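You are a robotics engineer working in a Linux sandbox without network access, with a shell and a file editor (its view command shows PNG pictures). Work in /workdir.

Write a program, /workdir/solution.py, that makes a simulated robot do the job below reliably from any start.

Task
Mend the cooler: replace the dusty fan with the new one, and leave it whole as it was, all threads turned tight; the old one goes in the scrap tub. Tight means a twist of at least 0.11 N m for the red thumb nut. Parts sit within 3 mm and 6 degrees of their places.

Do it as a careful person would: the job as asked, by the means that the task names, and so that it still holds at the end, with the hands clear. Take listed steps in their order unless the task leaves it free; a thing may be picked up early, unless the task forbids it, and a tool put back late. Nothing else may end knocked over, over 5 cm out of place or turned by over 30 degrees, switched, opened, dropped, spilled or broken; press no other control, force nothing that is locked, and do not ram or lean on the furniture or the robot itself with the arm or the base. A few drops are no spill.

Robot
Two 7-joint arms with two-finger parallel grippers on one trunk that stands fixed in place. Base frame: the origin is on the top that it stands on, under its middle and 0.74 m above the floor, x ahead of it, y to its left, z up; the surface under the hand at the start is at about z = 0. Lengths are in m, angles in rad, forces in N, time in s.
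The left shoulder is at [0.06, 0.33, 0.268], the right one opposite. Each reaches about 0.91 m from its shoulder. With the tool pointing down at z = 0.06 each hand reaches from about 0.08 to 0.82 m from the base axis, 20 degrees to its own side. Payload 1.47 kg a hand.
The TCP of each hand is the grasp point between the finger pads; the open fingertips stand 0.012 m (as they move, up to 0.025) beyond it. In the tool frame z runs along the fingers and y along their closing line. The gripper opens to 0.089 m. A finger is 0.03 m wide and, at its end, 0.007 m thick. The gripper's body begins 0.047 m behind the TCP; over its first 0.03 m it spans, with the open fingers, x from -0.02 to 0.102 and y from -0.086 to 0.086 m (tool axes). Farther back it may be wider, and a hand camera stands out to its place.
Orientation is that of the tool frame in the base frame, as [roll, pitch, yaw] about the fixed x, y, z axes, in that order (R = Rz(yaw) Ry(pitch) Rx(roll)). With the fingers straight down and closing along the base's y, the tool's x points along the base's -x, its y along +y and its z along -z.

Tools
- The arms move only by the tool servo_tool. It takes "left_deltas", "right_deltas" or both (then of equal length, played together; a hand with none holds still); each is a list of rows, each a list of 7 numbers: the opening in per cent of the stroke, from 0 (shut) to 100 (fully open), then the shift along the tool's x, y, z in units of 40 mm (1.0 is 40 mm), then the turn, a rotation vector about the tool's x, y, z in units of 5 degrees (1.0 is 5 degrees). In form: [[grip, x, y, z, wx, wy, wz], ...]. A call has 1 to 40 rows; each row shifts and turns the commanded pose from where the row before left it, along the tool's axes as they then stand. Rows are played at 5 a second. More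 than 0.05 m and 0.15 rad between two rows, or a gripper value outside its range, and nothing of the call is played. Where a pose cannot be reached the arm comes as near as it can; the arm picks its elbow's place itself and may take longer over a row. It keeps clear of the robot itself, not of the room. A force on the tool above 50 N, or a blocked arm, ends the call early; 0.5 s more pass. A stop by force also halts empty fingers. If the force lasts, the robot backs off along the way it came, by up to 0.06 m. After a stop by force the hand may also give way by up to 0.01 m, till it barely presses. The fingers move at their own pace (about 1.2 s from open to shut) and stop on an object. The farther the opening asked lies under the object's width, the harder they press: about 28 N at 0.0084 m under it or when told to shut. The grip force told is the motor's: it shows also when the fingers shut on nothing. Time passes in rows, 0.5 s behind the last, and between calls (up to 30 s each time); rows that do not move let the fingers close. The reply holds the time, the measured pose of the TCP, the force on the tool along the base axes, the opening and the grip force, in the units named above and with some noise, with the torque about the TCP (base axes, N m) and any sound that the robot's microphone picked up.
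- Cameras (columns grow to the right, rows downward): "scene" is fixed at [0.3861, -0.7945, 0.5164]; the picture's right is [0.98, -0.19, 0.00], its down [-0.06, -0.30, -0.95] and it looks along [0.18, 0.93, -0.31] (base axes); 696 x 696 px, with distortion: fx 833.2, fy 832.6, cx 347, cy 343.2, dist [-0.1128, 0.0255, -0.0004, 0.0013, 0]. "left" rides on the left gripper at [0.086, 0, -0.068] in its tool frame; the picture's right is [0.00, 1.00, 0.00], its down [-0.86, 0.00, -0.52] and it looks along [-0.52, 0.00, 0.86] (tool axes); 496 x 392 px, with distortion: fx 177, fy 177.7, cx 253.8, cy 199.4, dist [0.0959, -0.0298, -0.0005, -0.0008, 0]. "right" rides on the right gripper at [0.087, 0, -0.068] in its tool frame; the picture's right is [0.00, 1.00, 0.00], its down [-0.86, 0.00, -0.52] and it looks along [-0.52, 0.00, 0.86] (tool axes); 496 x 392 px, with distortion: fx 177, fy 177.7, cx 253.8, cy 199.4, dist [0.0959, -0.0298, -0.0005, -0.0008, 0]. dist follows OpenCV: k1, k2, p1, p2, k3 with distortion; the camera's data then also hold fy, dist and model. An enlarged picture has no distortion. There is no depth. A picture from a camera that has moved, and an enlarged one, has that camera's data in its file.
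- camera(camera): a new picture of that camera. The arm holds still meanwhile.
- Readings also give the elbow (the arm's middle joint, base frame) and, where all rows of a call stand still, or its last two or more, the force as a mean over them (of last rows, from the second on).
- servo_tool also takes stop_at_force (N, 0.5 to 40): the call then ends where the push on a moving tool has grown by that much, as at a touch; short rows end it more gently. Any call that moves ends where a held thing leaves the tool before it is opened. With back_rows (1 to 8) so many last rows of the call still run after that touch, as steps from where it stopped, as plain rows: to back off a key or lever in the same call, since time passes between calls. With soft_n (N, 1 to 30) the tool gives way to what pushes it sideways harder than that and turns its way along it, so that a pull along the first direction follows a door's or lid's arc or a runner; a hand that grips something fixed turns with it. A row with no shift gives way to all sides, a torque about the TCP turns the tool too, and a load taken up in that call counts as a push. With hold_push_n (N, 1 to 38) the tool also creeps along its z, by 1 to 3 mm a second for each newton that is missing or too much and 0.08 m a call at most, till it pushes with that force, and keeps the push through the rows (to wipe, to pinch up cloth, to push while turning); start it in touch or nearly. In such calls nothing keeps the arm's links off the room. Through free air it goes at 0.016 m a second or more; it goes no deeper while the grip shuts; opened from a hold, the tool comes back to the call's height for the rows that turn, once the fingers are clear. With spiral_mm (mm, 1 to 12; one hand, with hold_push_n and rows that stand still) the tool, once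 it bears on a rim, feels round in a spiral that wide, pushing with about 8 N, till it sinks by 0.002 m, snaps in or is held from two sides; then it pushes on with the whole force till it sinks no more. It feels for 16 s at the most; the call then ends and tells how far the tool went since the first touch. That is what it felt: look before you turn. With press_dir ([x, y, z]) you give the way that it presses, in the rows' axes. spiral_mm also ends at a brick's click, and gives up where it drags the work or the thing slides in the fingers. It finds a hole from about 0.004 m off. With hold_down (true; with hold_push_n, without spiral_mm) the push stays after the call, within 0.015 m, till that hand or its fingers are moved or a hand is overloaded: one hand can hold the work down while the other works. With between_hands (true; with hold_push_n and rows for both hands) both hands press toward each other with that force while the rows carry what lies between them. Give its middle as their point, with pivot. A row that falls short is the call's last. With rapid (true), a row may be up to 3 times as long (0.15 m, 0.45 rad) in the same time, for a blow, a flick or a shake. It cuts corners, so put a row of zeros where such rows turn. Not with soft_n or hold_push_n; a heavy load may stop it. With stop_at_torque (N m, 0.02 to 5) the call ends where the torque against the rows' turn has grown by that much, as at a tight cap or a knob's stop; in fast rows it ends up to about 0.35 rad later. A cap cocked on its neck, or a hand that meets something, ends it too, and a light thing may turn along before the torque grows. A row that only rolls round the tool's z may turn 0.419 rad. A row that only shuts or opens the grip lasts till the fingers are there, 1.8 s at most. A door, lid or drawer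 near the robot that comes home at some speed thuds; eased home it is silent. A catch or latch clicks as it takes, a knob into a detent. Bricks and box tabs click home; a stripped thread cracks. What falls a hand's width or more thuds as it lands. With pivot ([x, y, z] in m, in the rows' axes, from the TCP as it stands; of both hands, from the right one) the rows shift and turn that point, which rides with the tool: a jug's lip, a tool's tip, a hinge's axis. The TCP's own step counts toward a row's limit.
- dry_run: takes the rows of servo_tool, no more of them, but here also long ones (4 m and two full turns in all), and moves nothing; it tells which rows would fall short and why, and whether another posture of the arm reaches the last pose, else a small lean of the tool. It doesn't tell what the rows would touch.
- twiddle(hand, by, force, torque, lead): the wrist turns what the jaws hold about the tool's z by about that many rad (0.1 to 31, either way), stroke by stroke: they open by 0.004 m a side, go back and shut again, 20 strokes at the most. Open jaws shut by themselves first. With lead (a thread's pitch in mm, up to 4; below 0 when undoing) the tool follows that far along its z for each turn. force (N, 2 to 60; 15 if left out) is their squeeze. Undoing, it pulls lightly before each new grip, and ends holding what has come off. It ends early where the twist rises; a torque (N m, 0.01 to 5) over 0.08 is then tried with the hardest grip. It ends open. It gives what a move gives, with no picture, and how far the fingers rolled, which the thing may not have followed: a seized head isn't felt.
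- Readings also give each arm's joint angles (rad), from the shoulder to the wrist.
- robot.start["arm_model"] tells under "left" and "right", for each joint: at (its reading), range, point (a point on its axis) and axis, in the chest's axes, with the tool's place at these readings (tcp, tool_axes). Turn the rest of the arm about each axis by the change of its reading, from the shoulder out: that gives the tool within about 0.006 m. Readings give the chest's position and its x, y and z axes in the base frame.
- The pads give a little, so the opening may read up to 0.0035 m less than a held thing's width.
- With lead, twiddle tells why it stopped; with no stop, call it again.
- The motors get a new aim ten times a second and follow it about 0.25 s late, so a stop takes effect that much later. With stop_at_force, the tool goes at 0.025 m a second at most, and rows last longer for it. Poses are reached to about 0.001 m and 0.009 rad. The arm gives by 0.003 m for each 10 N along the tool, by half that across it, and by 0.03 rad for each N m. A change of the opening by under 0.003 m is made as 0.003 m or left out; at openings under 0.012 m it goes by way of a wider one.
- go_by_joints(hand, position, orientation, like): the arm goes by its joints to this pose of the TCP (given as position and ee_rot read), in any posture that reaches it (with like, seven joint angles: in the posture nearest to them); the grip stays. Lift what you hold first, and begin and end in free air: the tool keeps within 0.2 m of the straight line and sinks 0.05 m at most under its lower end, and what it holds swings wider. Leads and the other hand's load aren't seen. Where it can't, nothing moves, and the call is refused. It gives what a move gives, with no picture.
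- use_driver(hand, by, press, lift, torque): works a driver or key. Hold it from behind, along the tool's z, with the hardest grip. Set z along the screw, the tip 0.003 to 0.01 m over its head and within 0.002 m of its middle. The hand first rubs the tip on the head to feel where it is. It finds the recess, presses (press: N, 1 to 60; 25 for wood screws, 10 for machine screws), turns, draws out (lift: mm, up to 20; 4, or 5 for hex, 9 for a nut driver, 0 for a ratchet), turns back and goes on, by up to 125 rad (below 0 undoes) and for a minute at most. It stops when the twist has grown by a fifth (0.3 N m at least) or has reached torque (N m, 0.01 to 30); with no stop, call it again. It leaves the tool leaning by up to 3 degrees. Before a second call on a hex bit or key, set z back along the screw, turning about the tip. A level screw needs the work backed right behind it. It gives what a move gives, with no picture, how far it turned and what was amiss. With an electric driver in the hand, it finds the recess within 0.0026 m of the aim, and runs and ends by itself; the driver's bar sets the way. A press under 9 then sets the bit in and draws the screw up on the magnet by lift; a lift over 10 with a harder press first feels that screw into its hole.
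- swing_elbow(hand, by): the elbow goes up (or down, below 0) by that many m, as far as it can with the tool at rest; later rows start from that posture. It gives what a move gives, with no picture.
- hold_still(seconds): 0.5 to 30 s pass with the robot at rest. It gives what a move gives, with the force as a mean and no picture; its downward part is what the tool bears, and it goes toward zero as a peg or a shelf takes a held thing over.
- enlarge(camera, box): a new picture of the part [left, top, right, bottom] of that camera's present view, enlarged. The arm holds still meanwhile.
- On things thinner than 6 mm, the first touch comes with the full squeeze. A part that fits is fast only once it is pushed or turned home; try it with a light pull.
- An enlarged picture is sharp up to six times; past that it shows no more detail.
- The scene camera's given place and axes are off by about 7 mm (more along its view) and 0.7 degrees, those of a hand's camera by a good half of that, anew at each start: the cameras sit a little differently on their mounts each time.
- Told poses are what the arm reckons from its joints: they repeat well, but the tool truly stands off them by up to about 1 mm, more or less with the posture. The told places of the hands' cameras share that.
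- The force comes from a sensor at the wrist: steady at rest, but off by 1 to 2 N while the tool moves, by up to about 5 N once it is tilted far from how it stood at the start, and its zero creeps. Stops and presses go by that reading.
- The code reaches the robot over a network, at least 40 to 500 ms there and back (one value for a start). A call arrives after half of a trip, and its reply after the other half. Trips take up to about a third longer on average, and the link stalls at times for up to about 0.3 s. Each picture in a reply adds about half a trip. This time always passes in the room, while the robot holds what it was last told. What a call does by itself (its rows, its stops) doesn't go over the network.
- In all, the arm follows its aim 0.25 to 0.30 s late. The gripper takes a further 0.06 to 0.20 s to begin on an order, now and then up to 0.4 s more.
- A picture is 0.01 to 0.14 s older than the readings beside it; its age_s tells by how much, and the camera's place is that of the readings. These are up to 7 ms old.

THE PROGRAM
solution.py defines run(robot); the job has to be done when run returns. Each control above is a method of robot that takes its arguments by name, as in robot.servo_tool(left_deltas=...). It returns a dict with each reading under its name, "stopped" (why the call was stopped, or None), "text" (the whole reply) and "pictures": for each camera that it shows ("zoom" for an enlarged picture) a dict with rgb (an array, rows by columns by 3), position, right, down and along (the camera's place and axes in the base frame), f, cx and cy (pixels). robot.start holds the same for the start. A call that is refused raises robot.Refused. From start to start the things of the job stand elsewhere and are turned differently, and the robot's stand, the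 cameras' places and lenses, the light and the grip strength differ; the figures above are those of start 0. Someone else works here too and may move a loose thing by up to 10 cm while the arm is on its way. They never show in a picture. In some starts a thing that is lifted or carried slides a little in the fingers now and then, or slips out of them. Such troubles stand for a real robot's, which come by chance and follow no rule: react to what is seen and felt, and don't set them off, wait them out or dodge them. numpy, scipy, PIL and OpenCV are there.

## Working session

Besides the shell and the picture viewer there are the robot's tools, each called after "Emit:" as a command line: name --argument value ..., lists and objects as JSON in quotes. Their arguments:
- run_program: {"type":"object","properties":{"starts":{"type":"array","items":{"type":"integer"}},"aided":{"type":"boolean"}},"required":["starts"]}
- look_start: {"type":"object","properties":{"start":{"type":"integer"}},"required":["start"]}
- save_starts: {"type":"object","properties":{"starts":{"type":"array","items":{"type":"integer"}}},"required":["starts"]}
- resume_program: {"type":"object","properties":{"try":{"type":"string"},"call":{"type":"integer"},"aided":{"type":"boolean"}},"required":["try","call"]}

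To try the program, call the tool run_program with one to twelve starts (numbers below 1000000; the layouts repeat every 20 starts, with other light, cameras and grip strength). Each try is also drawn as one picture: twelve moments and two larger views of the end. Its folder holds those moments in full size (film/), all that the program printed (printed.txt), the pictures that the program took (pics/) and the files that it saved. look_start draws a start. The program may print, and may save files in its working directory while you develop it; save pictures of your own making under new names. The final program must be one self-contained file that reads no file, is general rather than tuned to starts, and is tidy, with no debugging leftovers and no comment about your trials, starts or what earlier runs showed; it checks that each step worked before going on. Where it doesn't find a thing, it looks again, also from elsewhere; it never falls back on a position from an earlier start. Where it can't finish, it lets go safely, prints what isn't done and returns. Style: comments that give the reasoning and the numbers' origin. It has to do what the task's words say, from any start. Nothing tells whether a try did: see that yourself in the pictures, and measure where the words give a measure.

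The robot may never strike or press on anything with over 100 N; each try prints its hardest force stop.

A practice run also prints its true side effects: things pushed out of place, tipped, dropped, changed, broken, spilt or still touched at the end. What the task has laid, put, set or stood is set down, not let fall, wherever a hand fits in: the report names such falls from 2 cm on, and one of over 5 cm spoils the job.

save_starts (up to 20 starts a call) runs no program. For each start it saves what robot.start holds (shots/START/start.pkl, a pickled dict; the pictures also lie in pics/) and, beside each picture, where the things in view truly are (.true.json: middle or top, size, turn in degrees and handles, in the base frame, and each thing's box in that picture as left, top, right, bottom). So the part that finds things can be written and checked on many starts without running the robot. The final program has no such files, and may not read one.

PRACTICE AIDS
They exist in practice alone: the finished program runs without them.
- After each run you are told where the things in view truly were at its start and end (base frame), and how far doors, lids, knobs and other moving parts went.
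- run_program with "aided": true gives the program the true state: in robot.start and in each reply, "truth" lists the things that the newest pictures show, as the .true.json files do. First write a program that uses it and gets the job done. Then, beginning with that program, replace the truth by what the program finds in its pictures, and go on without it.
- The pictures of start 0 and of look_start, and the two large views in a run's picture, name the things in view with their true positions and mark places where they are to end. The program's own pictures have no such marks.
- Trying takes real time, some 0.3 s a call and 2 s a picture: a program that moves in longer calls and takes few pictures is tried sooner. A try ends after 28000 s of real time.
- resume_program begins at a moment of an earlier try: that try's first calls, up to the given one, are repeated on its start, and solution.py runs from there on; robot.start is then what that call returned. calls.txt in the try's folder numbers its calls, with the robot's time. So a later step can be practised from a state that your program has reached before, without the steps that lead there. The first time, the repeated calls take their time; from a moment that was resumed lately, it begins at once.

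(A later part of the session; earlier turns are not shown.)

```bash
cd /workdir; sed -n 331,900p src/e_job.py
```

```text
        self.in_hand = np.linalg.inv(self.hand.pose) @ best[1]
        return True

    # ------------------------------------------------------------------------ taking and leaving

    @staticmethod
    def grip_pose(part):
        """The tool's pose in a part's frame when it holds it."""
        return flat(z=finger_reach(2 * part.half[0]) - part.bite) @ FINGERS_DOWN

    @staticmethod
    def turns(part):
        return np.arange(0, 2 * np.pi, part.period or np.pi / 6)

    def usual_grip(self, part, yaw=FRONT):
        """The tool's pose for taking a level part from above, and the room around the hand."""
        opening = 2 * part.half[0] + PLAY
        ignore = [part, self.plate, *self.stack] if self.on_cooler(part) else [part]
        tools = [part.pose @ flat(yaw=turn) @ self.grip_pose(part) for turn in self.turns(part)]
        tool = self.best_tool_pose(tools, opening, ignore, yaw)
        return tool, self.clearance(tool, opening, ignore)

    def on_cooler(self, part):
        return part in self.stack or part in self.screwed

    def close_on(self, part, tool, hover):
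        """Goes in by way of a pose above the part and shuts the jaws on it."""
        hand, width = self.hand, 2 * part.half[0]
        if hand.play(hand.path(hand.aim, hover) + hand.path(hover, tool, 0.005), stop_at_force=6):
            raise Mishap(f"the fingers met something beside the {part.name}")
        hand.jaws(width - SQUEEZE)
        if abs(hand.width - width) > 2 * MM:
            raise Mishap(f"the jaws did not close on the {part.name}")

    def grasp(self, part, yaw=FRONT):
        """Closes the jaws on a level part, after a last look from just above it."""
        on_cooler = self.on_cooler(part)
        hover = flat(z=-part.bite - 0.02)
        if not on_cooler:
            self.astray = part      # unless it is gripped in the end
        for _ in range(3):
            if on_cooler:
                self.see_cooler()
            tool, room = self.usual_grip(part, yaw)
            if room < 0.002 and not on_cooler:
                raise Mishap(f"the {part.name} lies too near to something else")
            grip = np.linalg.inv(part.pose) @ tool
            self.hand.opening = 2 * part.half[0] + PLAY
            self.travel(tool @ hover)
            seen = self.look(part)
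            if seen is not None and apart(seen, part.pose) < (2 * MM if on_cooler else 6 * MM):
                part.pose = part.pose if on_cooler else seen
                self.close_on(part, part.pose @ grip, part.pose @ grip @ hover)
                self.astray = None
                return
            if seen is not None and not on_cooler:
                part.pose = seen
            elif not on_cooler:
                self.search(part)
        raise Mishap(f"the {part.name} does not stay where it is seen")

    def lift_off(self, part, grip):
        """Lifts a gripped part slowly past the studs; if it jams, the cooler is not to come along."""
        self.held, self.in_hand = part, np.linalg.inv(grip)
        lift = STUD_Z + 0.003 - carry(part.pose, part.hull())[:, 2].min()
        jammed = self.hand.move(raised(self.hand.aim, max(lift, 0)), 0.005, stop_at_force=10)
        self.check_hold()
        if jammed:
            self.let_go()
            self.astray = part
            raise Mishap(f"the {part.name} is caught")

    def take(self, part, yaw=FRONT):
        """Has the part in the hand afterwards, lifted clear."""
        if self.held is not part:
            self.grasp(part, yaw)
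            if self.on_cooler(part):
                if part in self.screwed:
                    self.undo(part)
                else:
                    self.stack.remove(part)
                self.lift_off(part, self.grip_pose(part))
            self.held, self.in_hand = part, np.linalg.inv(self.grip_pose(part))
        self.rise()

    def let_go(self):
        part, self.held = self.held, None
        part.pose = self.hand.pose @ self.in_hand
        self.hand.jaws(2 * part.half[0] + 0.01)

    def tool_for(self, pose, turns, ignore=()):
        """The tool's pose that brings the held part to this pose, turned by one of these turns.
        The least turn of the hand is preferred, so that parts go back the way round they were."""
        tools = [pose @ flat(yaw=turn) @ np.linalg.inv(self.in_hand) for turn in turns]
        return self.best_tool_pose(tools, 2 * self.held.half[0] + 0.01, ignore, yaw_of(self.hand.aim))

    def set_down(self, tool):
        """Lowers the held part till it touches, and lets go if that is about where it should."""
        part, hand = self.held, self.hand
        self.cross_to(tool)
        touched = (hand.move(raised(tool, 0.008), 0.01, stop_at_force=6)
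                   or hand.move(raised(tool, -0.008), 0.001, stop_at_force=2.5))
        self.check_hold()
        early = hand.pose[2, 3] - tool[2, 3]
        if not touched or early > 0.02:
            raise Mishap(f"the {part.name} did not come to stand")
        self.let_go()
        part.pose = levelled(part.pose, (tool @ self.in_hand)[2, 3])
        if abs(early) > 0.004:
            self.astray = part      # it may have toppled
        self.rise()

    def free_spot(self, *tools):
        """Of tool poses that hold the part over the origin: the shift to the spot nearest to the
        cooler with bare board all round and room for the hand. No spot is given out twice."""
        part = self.held
        radius = np.hypot(*part.half) if part.period else part.half[0]
        x, y, room = self.bare_cells.T
        for other in self.parts:
            if other is not part:
                gap = np.hypot(x - other.pose[0, 3], y - other.pose[1, 3]) - np.hypot(*other.half)
                room = np.minimum(room, gap)
        cost = (np.hypot(x - self.plate.pose[0, 3], y - self.plate.pose[1, 3])
                + 20 * np.maximum(0, radius + 0.035 - room)
                + 2 * np.maximum(0, 0.34 - np.hypot(x - self.hand.shoulder[0], y - self.hand.shoulder[1])))
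        if not part.period:     # a nut that falls can roll: keep it away from the table's edge
            cost -= 0.5 * np.c_[x, y] @ self.board[:2, 1]
        for k in np.argsort(cost):
            spot = flat(x[k], y[k])
            if room[k] > radius + 0.005 and all(
                    self.clearance(spot @ tool, 2 * part.half[0] + PLAY) > 0.015 for tool in tools):
                self.bare_cells = self.bare_cells[np.hypot(x - x[k], y - y[k]) > 0.02]
                return spot
        raise GiveUp(f"there is no room on the board for the {part.name}")

    def park(self, part):
        """Lays a part on a free spot of the board."""
        self.take(part)
        yaw = np.clip(self.hand.wound(self.hand.aim), -120 * DEG, 120 * DEG)
        pose = flat(0, 0, BOARD_Z + part.height, yaw)
        pose = self.free_spot(self.tool_for(pose, [0])) @ pose
        self.cross_to(self.tool_for(pose, [0]))
        # The held part hides the board from 2 cm behind the spot on.
        image, _ = self.wide_view().plan(levelled(pose, BOARD_Z) @ flat(0.012), 0.024, 0.002)
        if self.is_bare(image).mean() < 0.95:
            raise Mishap(f"the spot chosen for the {part.name} is taken")
        self.see_held()
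        self.set_down(self.tool_for(pose, [0]))

    def in_tub(self, part):
        x, y, z = (np.linalg.inv(self.tub.pose) @ part.middle(part.pose))[:3, 3]
        return self.held is not part and max(abs(x), abs(y)) < 0.04 and z < 0.003

    def see_tub(self):
        tub = self.tub
        for _ in range(3):
            self.go_overhead(tub.pose, self.square_yaw(tub.pose))
            view = self.zoom(tub.pose, np.add(tub.half, 0.02))
            seen = self.look(tub, 0.02, view)
            if seen is not None:
                tub.pose = seen
                return view
            self.search(tub)
        raise Mishap("the tub could not be measured")

    def scrap(self, part):
        """Sets a part down in the tub, with the jaws opening along the tub's longer side."""
        if self.in_tub(part):
            return
        self.take(part)
        self.see_tub()
        self.see_held()
        floor = levelled(self.tub.pose, TUB_FLOOR_Z + part.height)
        self.set_down(self.tool_for(floor, (QUARTER, -QUARTER), ignore=[self.tub]))
        view = self.see_tub()
        part.pose = levelled(self.tub.pose, floor[2, 3])
        if self.look(part, 0.02, view) is None:
            self.astray = part
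            raise Mishap(f"the {part.name} does not show in the tub")
        self.astray = None

    # ------------------------------------------------------------------------ what has fallen

    def views_around(self, place, half):
        """Pictures of a place from above and from the sides that have room, if possible at 45 degrees."""
        self.open_up()
        self.hand.opening = FULL_OPENING
        self.mind_the_elbow()
        views = []
        for yaw, lean in [(-45, 15)] + [(yaw, -15) for yaw in (-145, -90, -35, 20, 75)]:
            middle = flat(*place, yaw * DEG)
            # The last shift puts the place on the camera's axis, 0.27 m away.
            tools = [middle @ FINGERS_DOWN @ pitch(angle * DEG) @ flat(0.054, 0, -0.164)
                     for angle in (lean, 0, 15)]
            tools = [tool for tool in map(self.hand.off_the_shoulder, tools)
                     if self.clearance(tool, FULL_OPENING) > 0.01]
            if tools:
                with suppress(Mishap):      # the other pictures will do
                    self.travel(tools[0])
                    views.append(self.zoom(middle, half))
        return views

    def could_be(self, part, pose):
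        """False for a picture in the leaflet, and where a thing is known to be that looks like the
        part: the plate or another square part, a binding post or the other nut."""
        middle = part.middle(pose)
        off_board = np.max(np.abs(step_between(self.board, middle)[:2]) - BOARD_HALF)
        if off_board > 0 and middle[2, 3] > part.half[0] + 0.02:
            return False
        alike = [other.pose for other in self.parts if other is not part and other.period == part.period]
        if part.period:
            upper = pose if pose[2, 2] > 0 else pose @ part.turned_over()
            return all(distance(upper, other) > 4 * MM for other in [*alike, self.plate.pose])
        alike += [self.plate.pose @ flat(x, -0.042) for x in (-0.073, 0.073)]
        # A nut that lies upside down looks much like an upright one whose collar is sunk 4 mm deep.
        sunk = BOARD_Z * (off_board < -0.01) - carry(pose, part.hull())[:, 2].min()
        return sunk < 2.5 * MM and all(apart(middle, other) > 9 * MM for other in alike)

    def locate(self, part):
        """Finds a part that may lie any way: where it was lost, else all over the board.

        Chance matches reach a share of about 0.25. Whatever does better is looked at again in
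        closer pictures, in which a true match has 0.5 to 0.95.
        """
        places = [self.board @ flat(x, y) for x in (-0.25, -0.08, 0.08, 0.25) for y in (-0.09, 0.09)]
        for place in [part.pose] + sorted(places, key=lambda place: apart(place, part.pose)):
            views = self.views_around([*place[:2, 3], 0.04], 0.12)
            half = 0.11 if part.period else 0.2     # nuts roll far
            share, pose = find_fallen(views, part, [*place[:2, 3], 0.06], (half, half, 0.055), self.could_be)
            if share > 0.28:
                middle = part.middle(pose)[:3, 3]
                views = self.views_around(middle, part.half[0] + 0.045)
                share, pose = find_fallen(views, part, middle, (0.04,) * 3, self.could_be)
            if share > 0.42:
                part.pose = pose
                return
        raise GiveUp(f"the {part.name} is lost")

    def regrips(self, part):
        """All ways to grip a part as it lies: the cost of each, the tool's pose in the part's
        frame, how far the hand leans from its usual grip, and the way out from the part."""
        width, opening = 2 * part.half[0], 2 * part.half[0] + 0.009
        outline = np.vstack([hand_outline(opening), finger_outline(width)])
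        blocks = self.blocks() + [(self.board, BOARD_HALF), (flat(), (9, 9))]
        # Where the pads can bear: on a square part's sides, or along a line of a nut's knurl.
        length, depth = (0.027, part.height) if part.period else (0.0, 0.008)
        flank = np.array(list(product(np.linspace(-length, length, 19), [0],
                                      np.linspace(-depth / 2, depth / 2, 9))))
        slides = np.linspace(-1, 1, 9) * (0.024 if part.period else 0.012)
        reaches = np.arange(-0.024 if part.period else 0.0, 0.009, 0.0015)
        for turn, lean in product(self.turns(part), np.arange(-180, 180, 15) * DEG):
            axes = flat(z=-depth / 2, yaw=turn) @ FINGERS_DOWN @ pitch(lean)
            tool = part.pose @ axes
            if tool[2, 2] > -0.45:
                continue
            # Fingers that point away from the shoulder stretch the wrist straight, and then the
            # arm has to swing; so it does beyond the wrist's range.
            bearing = self.hand.bearing(tool)
            awkward = (tilt_of(tool) ** 2
                       + 6 * max(0, tool[:2, 2] @ [np.cos(bearing), np.sin(bearing)] - 0.15)
                       + 8 * max(0, abs(wrap(yaw_of(tool) - bearing)) - 140 * DEG)
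                       + 300 * max(0, 0.01 - self.hand.spare_reach(raised(tool, 0.1))))
            out = np.array([0, 0, 1]) - tool[2, 1] * tool[:3, 1]
            for slide, reach in product(slides, reaches):
                x, _, z = carry(np.linalg.inv(pitch(lean) @ flat(slide, 0, reach)), flank).T
                # How well the pad, 30 mm wide, covers the flank; the usual grip has about 1.
                cover = np.clip(np.minimum(0.015 - np.abs(x), -z) / 0.003, 0, 1).mean()
                cover *= (300 * depth if part.period else 1.3)
                if cover < 0.15:
                    continue
                grip = axes @ flat(slide, 0, reach - finger_reach(width))
                points = carry(part.pose @ grip, outline)
                points = np.vstack([points, points + 0.02 * out, points + 0.05 * out])
                tight = np.maximum(0, 1 - gaps_to(points, blocks) / 0.004)
                cost = (awkward + 0.6 / cover + 25 * np.hypot(slide, min(reach, 0))
                        + 8 * np.sum(tight ** 2) - 100 * min(0, self.leaflet_gap(points)))
                yield cost, grip, lean, out

    def rests(self, part, grip, lean):
        """The ways to set a part down from this grip: the cost of each, the tool's pose with the
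        part over the origin, and whether the part then stands on edge."""
        fingers, hull = finger_outline(2 * part.half[0]), carry(np.linalg.inv(grip), part.hull())
        # From 12 degrees a part settles flat. One that is upside down has to be stood on edge
        # first, as the camera lets the hand lean only some 30 degrees one way and 60 the other.
        for flat_at in (0, 180) if part.underside is None else (0,):
            for angle, cost in ((0, 0), (-12, 1), (12, 1), (-90, 12), (90, 12)):
                tip = wrap(lean - (flat_at + angle) * DEG)
                if abs(tip) > 63 * DEG:
                    continue
                # The wrist is to lean toward the table's edge, where nothing stands.
                tool = flat(yaw=(85 if tip > 0 else -95) * DEG) @ FINGERS_DOWN @ pitch(tip)
                foot, tips, body = ((points @ tool[2, :3]).min() for points in (hull, fingers, BODY_OUTLINE))
                drop = max(0.0, foot - tips)
                if body > foot - drop + 0.005 and drop < 0.012:
                    middle = part.middle(tool @ np.linalg.inv(grip))
                    tool[:3, 3] = [*-middle[:2, 3], BOARD_Z - foot + drop]
                    yield cost + tip ** 2 + 400 * drop, tool, abs(angle) == 90

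    def put_right(self, part):
        """Moves a part from wherever it lies to a free spot, flat or at least a step nearer to
        that. A little chance in the costs keeps a grip that fails from being tried for ever."""
        ways = [(cost + more + self.dice.uniform(0, 0.5), grip, out, rest, on_edge)
                for cost, grip, lean, out in sorted(self.regrips(part), key=lambda way: way[0])[:600]
                for more, rest, on_edge in self.rests(part, grip, lean)]
        cost, grip, out, rest, on_edge = min(ways, key=lambda way: way[0], default=[np.inf] * 5)
        if cost > (10 if self.in_tub(part) and part is self.old_fan else 60):
            return False
        tool = part.pose @ grip
        self.hand.opening = 2 * part.half[0] + 0.009
        self.mind_the_elbow()
        self.travel(flat(*(0.05 * out)) @ tool)
        self.close_on(part, tool, self.hand.aim)
        self.lift_off(part, grip)
        next_grip = flat(0, 0, 0.06, 85 * DEG) @ FINGERS_DOWN @ pitch(-30 * DEG)
        while self.held:
            with suppress(Mishap):      # it is then put elsewhere or, if it fell, looked for
                self.set_down(self.free_spot(rest, *[next_grip] * on_edge) @ rest)
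        return True

    def recover(self):
        """Finds the part that is astray and sees to it that it can be taken the usual way."""
        part = self.astray
        self.screwed.pop(part, None)
        if part in self.stack:
            self.stack.remove(part)
        for _ in range(6):
            self.locate(part)
            z, level = part.pose[2, 3], part.pose[2, 2] > np.cos((3 if part.period else 8) * DEG)
            if part is self.old_fan and level and self.in_tub(part):
                break
            if part.period:
                seat = self.seat(part)
                if (level and distance(part.pose, seat) < 2.5 * MM
                        and abs(wrap(yaw_of(part.pose) - yaw_of(seat), QUARTER)) < 3 * DEG):
                    self.stack.append(part)
                    break
            elif level and z > STUD_Z:
                stud = min((-1, 1), key=lambda stud: apart(part.pose, self.seat(part, stud)))
                if apart(part.pose, self.seat(part, stud)) < 2 * MM:
                    self.screwed[part] = stud
                    break
            if level and abs(z - part.height - BOARD_Z) < 2 * MM:
                part.pose = levelled(part.pose, BOARD_Z + part.height)
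                if self.usual_grip(part)[1] > 0.005:
                    break
            if not self.put_right(part):
                if part is self.old_fan and self.in_tub(part):
                    break
                raise GiveUp(f"the {part.name} lies where it cannot be gripped")
        else:
            raise GiveUp(f"the {part.name} could not be laid flat")
        self.astray = None

    # ------------------------------------------------------------------------ the studs

    def aim_at_studs(self, stud, turns):
        """Brings the held part 4 mm over the studs. Gives the tool's pose with the part seated.

        The cooler was measured before the part was fetched. A slanting look at the fins, past
        the part, shows whether it has moved since.
        """
        part, ignore = self.held, [self.plate, *self.stack]
        lift = STUD_Z + 0.004 - part.seat_z
        tool = self.tool_for(self.seat(part, stud), turns, ignore)
        self.travel(raised(tool, lift + 0.006))
        plate, share = refine(self.zoom(self.plate.pose, 0.07), HEAT_SINK, self.plate.pose, LYING)
        if share < 0.45 or apart(plate, self.plate.pose) > MM:
            self.see_cooler(yaw_of(tool))
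            self.travel(raised(self.tool_for(self.seat(part, stud), turns, ignore), lift + 0.006))
        if not self.see_held():
            self.park(part)
            raise Mishap(f"the {part.name} sat askew in the fingers")
        tool = self.tool_for(self.seat(part, stud), turns, ignore)
        self.hand.move(raised(tool, lift))
        self.check_hold()
        return tool

    def fit(self, part):
        """Lowers a fan, the filter or the guard over both studs onto its seat."""
        hand = self.hand
        if part not in self.stack:
            self.see_cooler()
            self.take(part)
            tool = self.aim_at_studs(0, self.turns(part))
            touched = hand.move(raised(tool, -0.004), 0.002, stop_at_force=5)
            self.check_hold()
            if touched and hand.pose[2, 3] > tool[2, 3] + 1.5 * MM:
                # The holes have about 0.7 mm of play; from farther off they have to be felt for.
                hand.play([hand.aim] * 2, hold_push_n=5, spiral_mm=2)
                self.check_hold()
            if not touched or hand.pose[2, 3] > tool[2, 3] + 1.5 * MM:
                raise Mishap(f"the {part.name} did not slide down the studs")
            self.let_go()
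            self.stack.append(part)
        part.pose = self.seat(part)
        self.astray = part      # unless it is seen in its place
        self.see_cooler()
        self.astray = None

    def undo(self, nut):
        """Turns a gripped nut off its stud: five turns, of which a call does two and a half."""
        for _ in range(4):
            stopped, _ = self.hand.twiddle(by=-31, lead=-PITCH_MM, force=20)
            if stopped:
                break
        if not stopped or "come off" not in stopped:
            self.astray = nut
            raise Mishap(f"the {nut.name} did not come off ({stopped})")
        self.hand.opening = 2 * nut.half[0] - SQUEEZE
        nut.pose = self.hand.pose @ np.linalg.inv(self.grip_pose(nut))
        del self.screwed[nut]

    def holds_fast(self, free):
        """Whether the held nut resists a light pull. The whole cooler weighs 9 N and tips at
        about 4, so the pull goes by millimetres and ends at 1.5 N."""
        hand = self.hand
        neutral = at_height(hand.aim, hand.pose[2, 3])
        for dz in np.arange(1, 5) * MM:
            hand.move(raised(neutral, dz))
            self.check_hold()
            if hand.lift - free < -1.5:
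                hand.move(neutral)
                return True
        return False

    def screw_on(self, nut, stud):
        """Starts a nut on its stud and runs it down to the guard."""
        hand = self.hand
        self.see_cooler()
        # From this yaw the wrist can roll the 200 degrees that catch the thread.
        self.take(nut, QUARTER)
        tool = self.aim_at_studs(stud, [QUARTER - yaw_of(self.plate.pose)])
        free = hand.lift
        touched = hand.move(tool, 0.001, stop_at_force=3)   # the stud's tip is 4 mm above that
        self.check_hold()
        if not touched:
            raise Mishap(f"the {nut.name} missed its stud")
        hand.roll(200 * DEG, 8 * DEG, self.in_hand @ FINGERS_DOWN, hold_push_n=4)
        if not self.holds_fast(free):
            raise Mishap(f"the {nut.name} did not catch its thread")
        self.let_go()
        self.screwed[nut] = stud
        # The nut may have sat off the tool's axis, about which the strokes will turn.
        hand.move(levelled(nut.pose, nut.pose[2, 3]) @ self.grip_pose(nut))
        turned = 0.0
        for _ in range(3):
            stopped, rolled = hand.twiddle(by=31, lead=PITCH_MM, force=15, torque=0.16)
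            turned += rolled
            if stopped:
                break
        # It is some 26 rad down to the guard; a nut that binds much sooner is cross-threaded.
        if not stopped or "twist" not in stopped or turned < 15:
            self.astray = nut
            raise Mishap(f"the {nut.name} did not run down to the guard ({stopped})")
        nut.pose = self.seat(nut, stud)
        hand.jaws(2 * nut.half[0] + PLAY)
        self.rise()

    def tighten(self, nut):
        """Turns a nut on, with the hardest grip, till it is felt to withstand 0.14 N m.

        Between steps the wrist gives back part of its twist, so each reading is a lower bound;
        the readings' noise is under 0.02. The knurl slips in the pads at about 0.2 N m, which
        keeps the thread from harm.
        """
        hand = self.hand
        free = hand.twist
        self.grasp(nut, 45 * DEG)
        twist = 0.0
        for _ in range(24):
            hand.roll(4 * DEG, 2 * DEG)
            twist = max(twist, hand.twist - free)
            if twist >= 0.14:
                break
        hand.jaws(2 * nut.half[0] + PLAY)
        self.rise()
        if twist < 0.125:
            raise Mishap(f"the {nut.name} is not tight")

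    # ------------------------------------------------------------------------ the whole

    def get_bearings(self):
        self.survey([self.guard, self.new_fan, self.tub])
        self.calibrate()
        for part in self.stack:
            part.pose = levelled(self.guard.pose, part.seat_z + part.height)
        view = self.see_cooler()
        # The cooler's frame is to have the yellow resistors on its right.
        resistors = np.array([(x, -0.046, 0.037) for x in (-0.048, -0.04, 0.04, 0.048)])
        self.plate.pose = max(
            (self.plate.pose @ flat(yaw=turn) for turn in (0, np.pi)),
            key=lambda pose: np.nansum(view.sample(view.pixels(carry(levelled(pose, 0), resistors))) @ [0, 1, -1]))
        for nut, stud in zip(self.nuts, (-1, 1)):
            nut.pose = self.seat(nut, stud)
            if self.look(nut, 0.003, view) is None:
                raise Mishap("the thumb nuts do not show on their studs")
            self.screwed[nut] = stud

    def inspect(self):
        view = self.see_cooler()
        for nut in self.nuts:
            if self.look(nut, 0.002, view) is None:
                raise Mishap(f"the {nut.name} does not show on its stud")

    def plan(self):
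        first, second = self.nuts
        return [("find the board", self.find_work_area),
                ("find the cooler, the new fan and the tub", self.get_bearings),
                ("take off the first thumb nut", self.park, first),
                ("take off the second thumb nut", self.park, second),
                ("take off the finger guard", self.park, self.guard),
                ("take off the dust filter", self.park, self.filter),
                ("put the dusty fan in the scrap tub", self.scrap, self.old_fan),
                ("fit the new fan", self.fit, self.new_fan),
                ("fit the dust filter", self.fit, self.filter),
                ("fit the finger guard", self.fit, self.guard),
                ("screw on the first thumb nut", self.screw_on, first, -1),
                ("screw on the second thumb nut", self.screw_on, second, 1),
                ("tighten the first thumb nut", self.tighten, first),
                ("tighten the second thumb nut", self.tighten, second),
                ("check the cooler", self.inspect)]

    def open_up(self):
        """Frees the empty hand from whatever it may be touching."""
        if not self.held and self.hand.aim[2, 3] < self.cruise_z(self.hand.aim) - MM:
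            self.hand.jaws(min(FULL_OPENING, self.hand.width + 0.008))
        self.rise()

    def attempt(self, step, *arguments):
        for _ in range(TRIES):
            try:
                if self.astray:
                    self.recover()
                if self.board is not None:
                    self.open_up()
                    self.mind_the_elbow()
                return step(*arguments)
            except (Mishap, self.robot.Refused) as mishap:
                print(f"Trying again: {mishap}.")
        raise GiveUp("it went wrong too often")

    def withdraw(self):
        """Leaves the hand empty and well above the work."""
        hand = self.hand
        if self.held:
            foot = carry(hand.aim @ self.in_hand, self.held.hull())[:, 2].min()
            tool = flat(*-hand.aim[:2, 3], BOARD_Z - foot) @ hand.aim
            with suppress(Mishap, GiveUp):
                self.set_down(self.free_spot(tool) @ tool)
        if self.held:
            hand.move(at_height(hand.aim, BOARD_Z), 0.005, stop_at_force=3)
            self.let_go()
        self.open_up()
        self.go_to_look(at_height(upright(hand.aim), 0.22))


def run(robot):
    job = Job(robot)
    steps = job.plan()
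    try:
        while steps:
            job.attempt(*steps[0][1:])
            steps.pop(0)
        print("The cooler is mended.")
    except Exception as reason:     # whatever it was, the hand is to be left safe
        print(f"Stopped: {reason}. Not done: {'; '.join(step[0] for step in steps)}.")
    try:
        job.withdraw()
    except (Mishap, robot.Refused) as mishap:
        print(f"The hand is not fully withdrawn: {mishap}.")
```

```bash
cd /workdir; cat dev/hook.py dev/x_fault.py dev/l2.py dev/l3.py build.sh dev/sum.sh
```

```text
# ======================= dev hook
import time as _t, traceback as _tb, pickle as _pk
np.set_printoptions(precision=4,suppress=True,linewidth=220)
_log=open('log.txt','w',buffering=1); _S={'truth':[],'n':0,'t':0,'pic':0}
def LOG(*a): print(*a,file=_log)
_print=print
def print(*a,**k):
    _print(*a,**k)
    if 'file' not in k: _print('PRINT',*a,file=_log)
def _fmt(T): return '(%.4f %.4f %.4f y%.1f t%.1f)'%(*T[:3,3],yaw_of(T)/DEG,tilt_of(T)/DEG) if T is not None else 'None'
class _Proxy:
    def __init__(s,r): s._r=r; s.start=r.start; s.Refused=r.Refused
    def __getattr__(s,n):
        f=getattr(s._r,n)
        def g(**k):
            r=f(**k); _S['n']+=1
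            if r.get('truth'): _S['truth']=r['truth']
            o={a:b for a,b in k.items() if 'deltas' not in a}
            if 'left_position' in r and n!='camera':
                _S['t']=r['time_s']; _S['r']=r; rows=k.get('left_deltas') or k.get('right_deltas') or []
                LOG(f"  #{_S['n']} t{r['time_s']:.0f} {n[:5]} n{len(rows)} {o or ''} p={r['left_position']} r={np.degrees(r['left_ee_rot']).round(1)} F={r['left_contact_force']} Mz={r['left_moment'][2]} w={r['left_gripper_width']} g={r['left_gripper_force']} J={np.degrees(np.array(r['left_joint angles'])[[0,2,4,5,6]]).round().astype(int)}",r['stopped'] or '',*[x for x in r['text'].split('\n') if x.startswith(('sound','heard','fingers','note'))])
            else: LOG(f"  #{_S['n']} {n} {o}")
            return r
        return g
_NAMES={'dusty fan':'dusty fan','new fan':'new fan','dust filter':'blue dust filter','finger guard':'white finger guard','first thumb nut':'red thumb nut','second thumb nut':'red thumb nut','scrap tub':'scrap tub'}
def _err(part,T):
    c=[t for t in _S['truth'] if t['name']==_NAMES.get(part.name) and 'centre' in t]
    if not c or T is None: return ''
    m=carry(T,np.array([0,0,-part.height/2])); t=min(c,key=lambda t:np.linalg.norm(m-t['centre']))
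    return 'ERR %s yaw %.1f tilt %s'%(((m-t['centre'])*1e3).round(1),wrap(yaw_of(T)-t['yaw']*DEG,part.period)/DEG if part.period else 0,t['tilt'])
_sight=sightings
def sightings(view,part,*a,**k):
    r=_sight(view,part,*a,**k); LOG('    see',part.name,[round(float(s[0]),2) for s in r],*((_fmt(r[0][1]),_err(part,r[0][1])) if r else ())); return r
def _wrap(name,after=None):
    f=getattr(Job,name)
    def g(s,*a,**k):
        LOG(name.upper(),*[getattr(x,'name','') for x in a]); r=f(s,*a,**k)
        if after: LOG('   ->',after(s,r))
        return r
    g.nm=name; setattr(Job,name,g)
for _n in ('park','scrap','fit','screw_on','tighten','search','survey','grasp','set_down','undo','recover','mind_the_elbow_','see_tub'):
    if hasattr(Job,_n): _wrap(_n)
_wrap('calibrate',lambda s,r:step_between(np.eye(4),s.mount)*([1e3]*3+[57.3]*3))
_wrap('see_cooler',lambda s,r:_fmt(s.plate.pose))
_wrap('see_held',lambda s,r:(r,(step_between(np.linalg.inv(s.grip_pose(s.held)),s.in_hand)*([1e3]*3+[57.3]*3)).round(1)))
_search=Job.search
def _s(s,part,*a,**k):
    _S.setdefault('lost',[]).append((_S['n'],part.name))
    try: return _search(s,part,*a,**k)
    finally:
        c=[(t['centre'],t['yaw'],t['tilt']) for t in _S['truth'] if t['name']==_NAMES.get(part.name) and 'centre' in t]
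        LOG('   TRUTH',part.name,c)
Job.search=_s
_locate=Job.locate
def _l(s,part):
    LOG('LOCATE',part.name)
    try: _locate(s,part)
    finally: LOG('   LOCATED',part.name,_fmt(part.pose),'up %.2f'%part.pose[2,2],_err(part,part.pose),[(t['centre'],t['tilt']) for t in _S['truth'] if t['name']==_NAMES.get(part.name) and 'centre' in t])
Job.locate=_l
_ff=find_fallen
def find_fallen(views,part,middle,half,others):
    r=_ff(views,part,middle,half,others); LOG('    FALLEN',len(views),_fmt(r[1]),'share %.2f'%r[0])
    _pk.dump(dict(views=[v.__dict__|{'smooth':None,'rgb':v.rgb.astype(np.uint8)} for v in views],name=part.name,middle=middle,half=half,truth=_S['truth']),open('fallen%d.pkl'%_S['n'],'wb')); return r
Job.put_right=(lambda f:lambda s,p:(LOG('PUT_RIGHT',p.name),f(s,p))[1])(Job.put_right)
_attempt=Job.attempt
def _a(s,step,*a):
    try: return _a2(s,step,*a)
    except GiveUp: raise
    except Exception: LOG(_tb.format_exc()); raise
def _a2(s,step,*a):
    names={p.name:p.pose for p in s.parts+[s.plate]}
    _pk.dump(dict(poses=names,stack=[p.name for p in s.stack],screwed={p.name:v for p,v in s.screwed.items()},mount=s.mount,board=s.board,board_tint=s.board_tint,bare_cells=s.bare_cells,aim=s.hand.aim,opening=s.hand.opening,camera=s.camera),open('state%d.pkl'%_S['n'],'wb'))
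    LOG('STEP',_S['n'],getattr(step,'nm',step.__name__),*[getattr(x,'name',x) for x in a]); return _attempt(s,step,*a)
Job.attempt=_a
_play=Hand.play
def _p(s,poses,**k):
    r=_play(s,poses,**k)
    if not r and s.side=='left': LOG('      off',((s.pose[:3,3]-s.aim[:3,3])*1e3).round(1),(step_between(s.aim,s.pose)[3:]/DEG).round(1))
    return r
Hand.play=_p
_run=run
def run(robot):
    try: _run(_Proxy(robot))
    except Exception: _print(_tb.format_exc()[-300:]); LOG(_tb.format_exc())
    _print(*_S.get('notes',[]),'sim time',_S['t'],'calls',_S['n'],'cpu %.0f'%_t.process_time())
# dev only: lets parts fall on purpose, to exercise the recovery
_cross=Job.cross_to
def _c(s,goal):
    if 'rng' not in _S:
        _S['rng']=np.random.default_rng(int(abs(s.robot.start['left_position'][0])*1e4)+int(s.wide.rgb.sum())%1000); _S['drops']=0; _S['notes']=[]
    g=_S['rng']
    if s.held and not s.astray and _S["drops"]<4 and apart(s.hand.aim,goal)>0.05 and g.random()<0.3:
        s.rise(); a=s.hand.aim; d=apart(a,goal); off=min(d,g.uniform(0,0.12))
        near_start=apart(a,s.plate.pose)<apart(goal,s.plate.pose)
        f=off/d if near_start else 1-off/d
        way=s.hand.path(a,at_height(goal,a[2,3]),0.005); s.hand.arrive(way[min(len(way)-1,int(f*len(way)))])
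        op=s.hand.opening; s.hand.jaws(s.hand.width+0.008); s.hand.jaws(op); _S['drops']+=1
        LOG('DROP',s.held.name,'%.3f from cooler'%apart(s.hand.pose,s.plate.pose))
        s.check_hold()
    _cross(s,goal)
Job.cross_to=_c
exec(open('/workdir/dev/lib.py').read())
import time
PARTS={'new fan':square_part("new fan", FAN, 0.025, has_white_label, PLATE_Z, 0.012,(frame(25),is_dusty)),'dusty fan':square_part("dusty fan", FAN, 0.025, is_dusty, PLATE_Z, 0.012),'dust filter':square_part("dust filter", FILTER, 0.009, is_blue, 0.078, 0.0065),'finger guard':square_part("finger guard", GUARD, 0.007, is_white, 0.087, 0.005),'thumb nut':thumb_nut('n')}
def load(f):
    d=pickle.load(open(f,'rb')); part=[p for k,p in PARTS.items() if k in d['name']][0]; V=[]
    for v in d['views']:
        w=View.__new__(View); w.__dict__.update(v); w.rgb=w.rgb.astype(np.float32); w.smooth=cv2.GaussianBlur(w.rgb,(0,0),0.7); V.append(w)
    return d,part,V
exec(open('/workdir/dev/l2.py').read())
def stand_in(d):
    T=[t for t in d['truth'] if 'centre' in t]
    return T
def cases(pat):
    for f in sorted(glob.glob(pat),key=lambda f:(f.split('fallen')[0],int(f.split('fallen')[1][:-4]))):
        d,part,V=load(f); key={'n':'nut'}.get(part.name,part.name.split()[-1] if 'fan' not in part.name else part.name)
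        tr=[t for t in d['truth'] if key in t['name'] and 'centre' in t and np.linalg.norm(np.subtract(t['centre'],d['middle'])[:2])<0.11 and not (key=='nut' and t['centre'][2]>0.0995 and t['tilt']==0)]
        if not tr: continue
        t=min(tr,key=lambda t:np.linalg.norm(np.subtract(t['centre'],d['middle'])[:2]))
        yield f,d,part,V,t
if __name__=='__main__':
  for pat in sys.argv[1:]:
    for f,d,part,V,t in cases(pat):
        t0=time.time(); c=np.array(t['centre'])
        s,p=find_fallen(V,part,[*c[:2],0.06],(0.045,0.045,0.055),lambda part,pose:np.linalg.norm(pose[:3,3]-c)<(0.03 if part.period else 0.018))
        if p is None: print(f[14:],'None'); continue
        e=np.linalg.norm(part.middle(p)[:3,3]-c)*1e3; tl=np.degrees(np.arccos(p[2,2])); dt=abs(tl-t['tilt']) if part.underside else min(abs(tl-t['tilt']),abs(180-tl-t['tilt']))
        print(f[18:-4].replace('/fallen',':'),d['name'].split()[-1],len(V),'%.2f e%.1f t%d/%d %.0fs'%(s,e,tl,t['tilt'],time.time()-t0),'BAD' if e>2.5 or dt>6 else '',end=' | ',flush=True)
#!/bin/bash
cd /workdir; cat src/[a-z]_*.py > solution.py; [ "$1" = dev ] && cat dev/hook.py $2 >> solution.py; python3 -c "import ast;ast.parse(open('solution.py').read())"; wc -l solution.py
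#!/bin/bash
for d in "$@"; do echo "== $d"; grep -h "^DROP\|LOCATED\|FALLEN\|PUT_RIGHT\|PRINT\|TRUTH\|blocked\|Trace\|Error" /workdir/runs/$d/log.txt | sed 's/^ *//; s/PRINT Trying again: the /!/; s/ out of the fingers.//; s/ (0[^)]*)//; s/FALLEN/F/; s/share //; s/LOCATED [a-z ]* up/L up/; s/ \[(\[.*//; s/PUT_RIGHT.*/PR/; s/ from cooler//; s/  */ /g' | cut -c1-110 | awk '/^DROP|^!/{printf "\n"} {printf "%s | ", $0}'; echo; done
```

```bash
cd /workdir; cat dev/lib.py dev/ed.py; ls runs | tail -12; ls runs/035_start18/fallen* runs/035_start16/fallen*; dev/sum.sh 035_start18 035_start16
```

```text
import sys, json, pickle, glob, numpy as np
from PIL import Image
exec(''.join(open(f).read() for f in sorted(glob.glob('/workdir/src/[a-z]_*.py'))))
np.set_printoptions(precision=4,suppress=True,linewidth=200)
def pic(f):
    d=json.load(open(f[:-4]+'.json')); d['rgb']=np.asarray(Image.open(f).convert('RGB')); return d
def sub(f,*pairs):
    f='/workdir/'+f; s=open(f).read()
    for a,b in pairs:
        assert s.count(a)==1,(f,s.count(a),a); s=s.replace(a,b)
    open(f,'w').write(s)
def cut(f,start,end,new):
    f='/workdir/'+f; s=open(f).read(); a=s.index(start); b=s.index(end,a) if end else len(s); open(f,'w').write(s[:a]+new+s[b:])
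034_start10
034_start11
034_start12
034_start13
034_start14
034_start9
035_start0
035_start15
035_start16
035_start17
035_start18
035_start19
runs/035_start16/fallen104.pkl
runs/035_start16/fallen108.pkl
runs/035_start16/fallen136.pkl
runs/035_start16/fallen148.pkl
runs/035_start16/fallen171.pkl
runs/035_start16/fallen183.pkl
runs/035_start16/fallen195.pkl
runs/035_start16/fallen209.pkl
runs/035_start16/fallen221.pkl
runs/035_start16/fallen235.pkl
runs/035_start16/fallen247.pkl
runs/035_start16/fallen259.pkl
runs/035_start16/fallen292.pkl
runs/035_start16/fallen304.pkl
runs/035_start16/fallen325.pkl
runs/035_start16/fallen337.pkl
runs/035_start16/fallen351.pkl
runs/035_start16/fallen363.pkl
runs/035_start16/fallen375.pkl
runs/035_start16/fallen404.pkl
runs/035_start16/fallen416.pkl
runs/035_start16/fallen444.pkl
runs/035_start16/fallen456.pkl
runs/035_start16/fallen51.pkl
runs/035_start16/fallen534.pkl
runs/035_start16/fallen546.pkl
runs/035_start16/fallen57.pkl
runs/035_start16/fallen573.pkl
runs/035_start16/fallen585.pkl
runs/035_start16/fallen625.pkl
runs/035_start16/fallen637.pkl
runs/035_start16/fallen649.pkl
runs/035_start16/fallen663.pkl
runs/035_start16/fallen675.pkl
runs/035_start16/fallen689.pkl
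runs/035_start16/fallen697.pkl
runs/035_start16/fallen709.pkl
runs/035_start16/fallen72.pkl
runs/035_start16/fallen721.pkl
runs/035_start16/fallen734.pkl
runs/035_start16/fallen747.pkl
runs/035_start16/fallen76.pkl
runs/035_start16/fallen760.pkl
runs/035_start16/fallen774.pkl
runs/035_start16/fallen786.pkl
runs/035_start16/fallen87.pkl
runs/035_start16/fallen91.pkl
runs/035_start18/fallen132.pkl
runs/035_start18/fallen144.pkl
runs/035_start18/fallen167.pkl
runs/035_start18/fallen179.pkl
runs/035_start18/fallen241.pkl
runs/035_start18/fallen253.pkl
runs/035_start18/fallen277.pkl
runs/035_start18/fallen289.pkl
runs/035_start18/fallen374.pkl
runs/035_start18/fallen386.pkl
runs/035_start18/fallen412.pkl
runs/035_start18/fallen424.pkl
runs/035_start18/fallen451.pkl
runs/035_start18/fallen463.pkl
runs/035_start18/fallen487.pkl
runs/035_start18/fallen501.pkl
runs/035_start18/fallen525.pkl
runs/035_start18/fallen539.pkl
runs/035_start18/fallen605.pkl
runs/035_start18/fallen619.pkl
runs/035_start18/fallen637.pkl
runs/035_start18/fallen650.pkl
runs/035_start18/fallen675.pkl
runs/035_start18/fallen689.pkl
runs/035_start18/fallen701.pkl
runs/035_start18/fallen715.pkl
runs/035_start18/fallen741.pkl
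runs/035_start18/fallen753.pkl
runs/035_start18/fallen765.pkl
runs/035_start18/fallen779.pkl
runs/035_start18/fallen79.pkl
runs/035_start18/fallen791.pkl
runs/035_start18/fallen803.pkl
runs/035_start18/fallen816.pkl
runs/035_start18/fallen830.pkl
runs/035_start18/fallen842.pkl
runs/035_start18/fallen854.pkl
runs/035_start18/fallen856.pkl
runs/035_start18/fallen858.pkl
runs/035_start18/fallen91.pkl
== 035_start18

!views of the guard do not agree. | 
DROP second thumb nut 0.076 | 
!second thumb nut slipped | F 6 0.86 | F 6 0.90 | L up 1.00 ERR [ 0.6 -0.6 -0.1] yaw 0.0 tilt 0 | 
DROP finger guard 0.015 | 
!finger guard slipped | F 6 0.81 | F 6 0.93 | L up 0.99 ERR [ 0.5 -0. -1.1] yaw 0.2 tilt 10 | PR | F 6 0.80 | F 6 0.89 | L up 1.00 ERR [ 0.2 -0.3 -0.9] yaw 0.1 tilt 0 | 
DROP dusty fan 0.207 | 
!dusty fan slipped | F 6 0.65 | F 6 0.79 | L up 0.89 ERR [ 0.1 0.2 -0.7] yaw 0.5 tilt 28 | PR | F 6 0.69 | F 6 0.80 | L up 1.00 ERR [ 0.4 -0.5 -1. ] yaw 0.1 tilt 0 | TRUTH dusty fan | 
!finger guard slipped | F 6 0.74 | F 6 0.91 | L up 1.00 ERR [ 0. -0.6 -0.9] yaw -0.0 tilt 0 | 
DROP finger guard 0.114 | 
!finger guard slipped | F 6 0.80 | F 6 0.89 | L up 0.99 ERR [-0.4 -0.2 -0.9] yaw 0.5 tilt 10 | PR | F 6 0.79 | F 6 0.93 | L up 1.00 ERR [-0.1 -0.8 -1. ] yaw 0.0 tilt 0 | 
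!finger guard slipped | F 6 0.86 | F 6 0.96 | L up 0.97 ERR [ 0.2 -0.7 -0.2] yaw 0.3 tilt 167 | PR | F 6 0.83 | F 6 0.95 | L up 1.00 ERR [-0.1 -0.1 -0.5] yaw 0.0 tilt 180 | 
!second thumb nut slipped | F 6 0.69 | F 6 0.51 | L up 0.98 ERR [-1.4 -0.2 -0.9] yaw 0.0 tilt 180 | PR | 
!jaws did not close on the second thumb nut. | F 6 0.66 | F 6 0.52 | L up 0.99 ERR [-0.9 -1.2 -0.7] yaw 0.0 tilt 180 | PR | F 6 0.39 | F 6 None 0.00 | F 6 0.75 | F 6 0.69 | L up -1.00 ERR [ 0.4 0.2 -0.3] yaw 0.0 tilt 180 | PR | F 6 None 0.00 | F 6 None 0.00 | F 6 0.76 | F 6 None 0.00 | F 6 None 0.00 | F 6 None 0.00 | F 6 0.36 | F 6 None 0.00 | F 6 None 0.00 | F 6 0.34 | F 1 None 0.00 | F 1 None 0.00 | L up 1.00 ERR [-0.8 43.5 0. ] yaw 0.0 tilt 180 | PRINT Stopped: the second thumb nut is lost. Not done: screw on the second thumb nut; tighten the first thumb  | 
== 035_start16

DROP first thumb nut 0.056 | 
!first thumb nut slipped | F 6 0.48 | F 3 0.51 | L up 0.50 ERR [-1.1 -0.6 0.6] yaw 0.0 tilt 90 | PR | 
!fingers met something beside the first thumb nut. | F 3 0.45 | F 2 0.66 | L up -0.03 ERR [-2.3 -2.5 0.5] yaw 0.0 tilt 90 | PR | 
!fingers met something beside the first thumb nut. | F 3 0.52 | F 2 0.67 | L up 0.03 ERR [ 1.4 -0.3 1. ] yaw 0.0 tilt 90 | PR | 
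!fingers met something beside the first thumb nut. | F 3 0.51 | F 2 0.74 | L up -0.09 ERR [-3.5 -0.5 -1.8] yaw 0.0 tilt 90 | PR | F 6 0.84 | F 6 0.72 | L up -1.00 ERR [ 0.2 -0.3 0.3] yaw 0.0 tilt 180 | PR | F 6 0.83 | F 6 None 0.00 | F 6 0.80 | F 6 None 0.00 | F 6 0.83 | F 6 None 0.00 | F 6 0.35 | F 6 0.71 | L up -1.00 ERR [0.5 0.2 0.1] yaw 0.0 tilt 180 | PR | F 6 0.70 | F 6 0.75 | L up -0.00 ERR [ 0.7 -0.5 -0.2] yaw 0.0 tilt 90 | PR | 
!first thumb nut slipped | F 6 None 0.00 | F 6 None 0.00 | F 6 None 0.00 | F 6 0.41 | F 6 0.72 | L up -1.00 ERR [0.1 0.4 0.2] yaw 0.0 tilt 180 | PR | F 6 0.59 | F 6 0.75 | L up 0.02 ERR [ 0.4 0.1 -0.2] yaw 0.0 tilt 90 | PR | F 6 0.88 | F 6 0.93 | L up 1.00 ERR [-0. 0.5 -0.2] yaw 0.0 tilt 0 | 
DROP dust filter 0.084 | 
!dust filter slipped | F 6 0.79 | F 6 0.83 | L up 0.71 ERR [-0.1 -0.5 0.3] yaw -0.3 tilt 45 | PR | F 6 0.87 | F 6 0.94 | L up 1.00 ERR [ 0.5 -0.6 -0.9] yaw 0.2 tilt 0 | 
DROP dusty fan 0.064 | 
!dusty fan slipped | F 6 0.29 | F 6 0.26 | F 6 0.34 | F 6 0.23 | F 6 0.31 | F 6 0.26 | F 4 0.29 | F 6 0.28 | F 6 0.27 | F 6 0.29 | F 6 0.26 | F 6 0.21 | F 6 0.27 | F 6 0.28 | L up 1.00 ERR [-33.2 -16.6 -17.5] yaw -7.3 tilt 90 | PRINT Stopped: the dusty fan is lost. Not done: put the dusty fan in the scrap tub; fit the new fan; fit the d | 
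```

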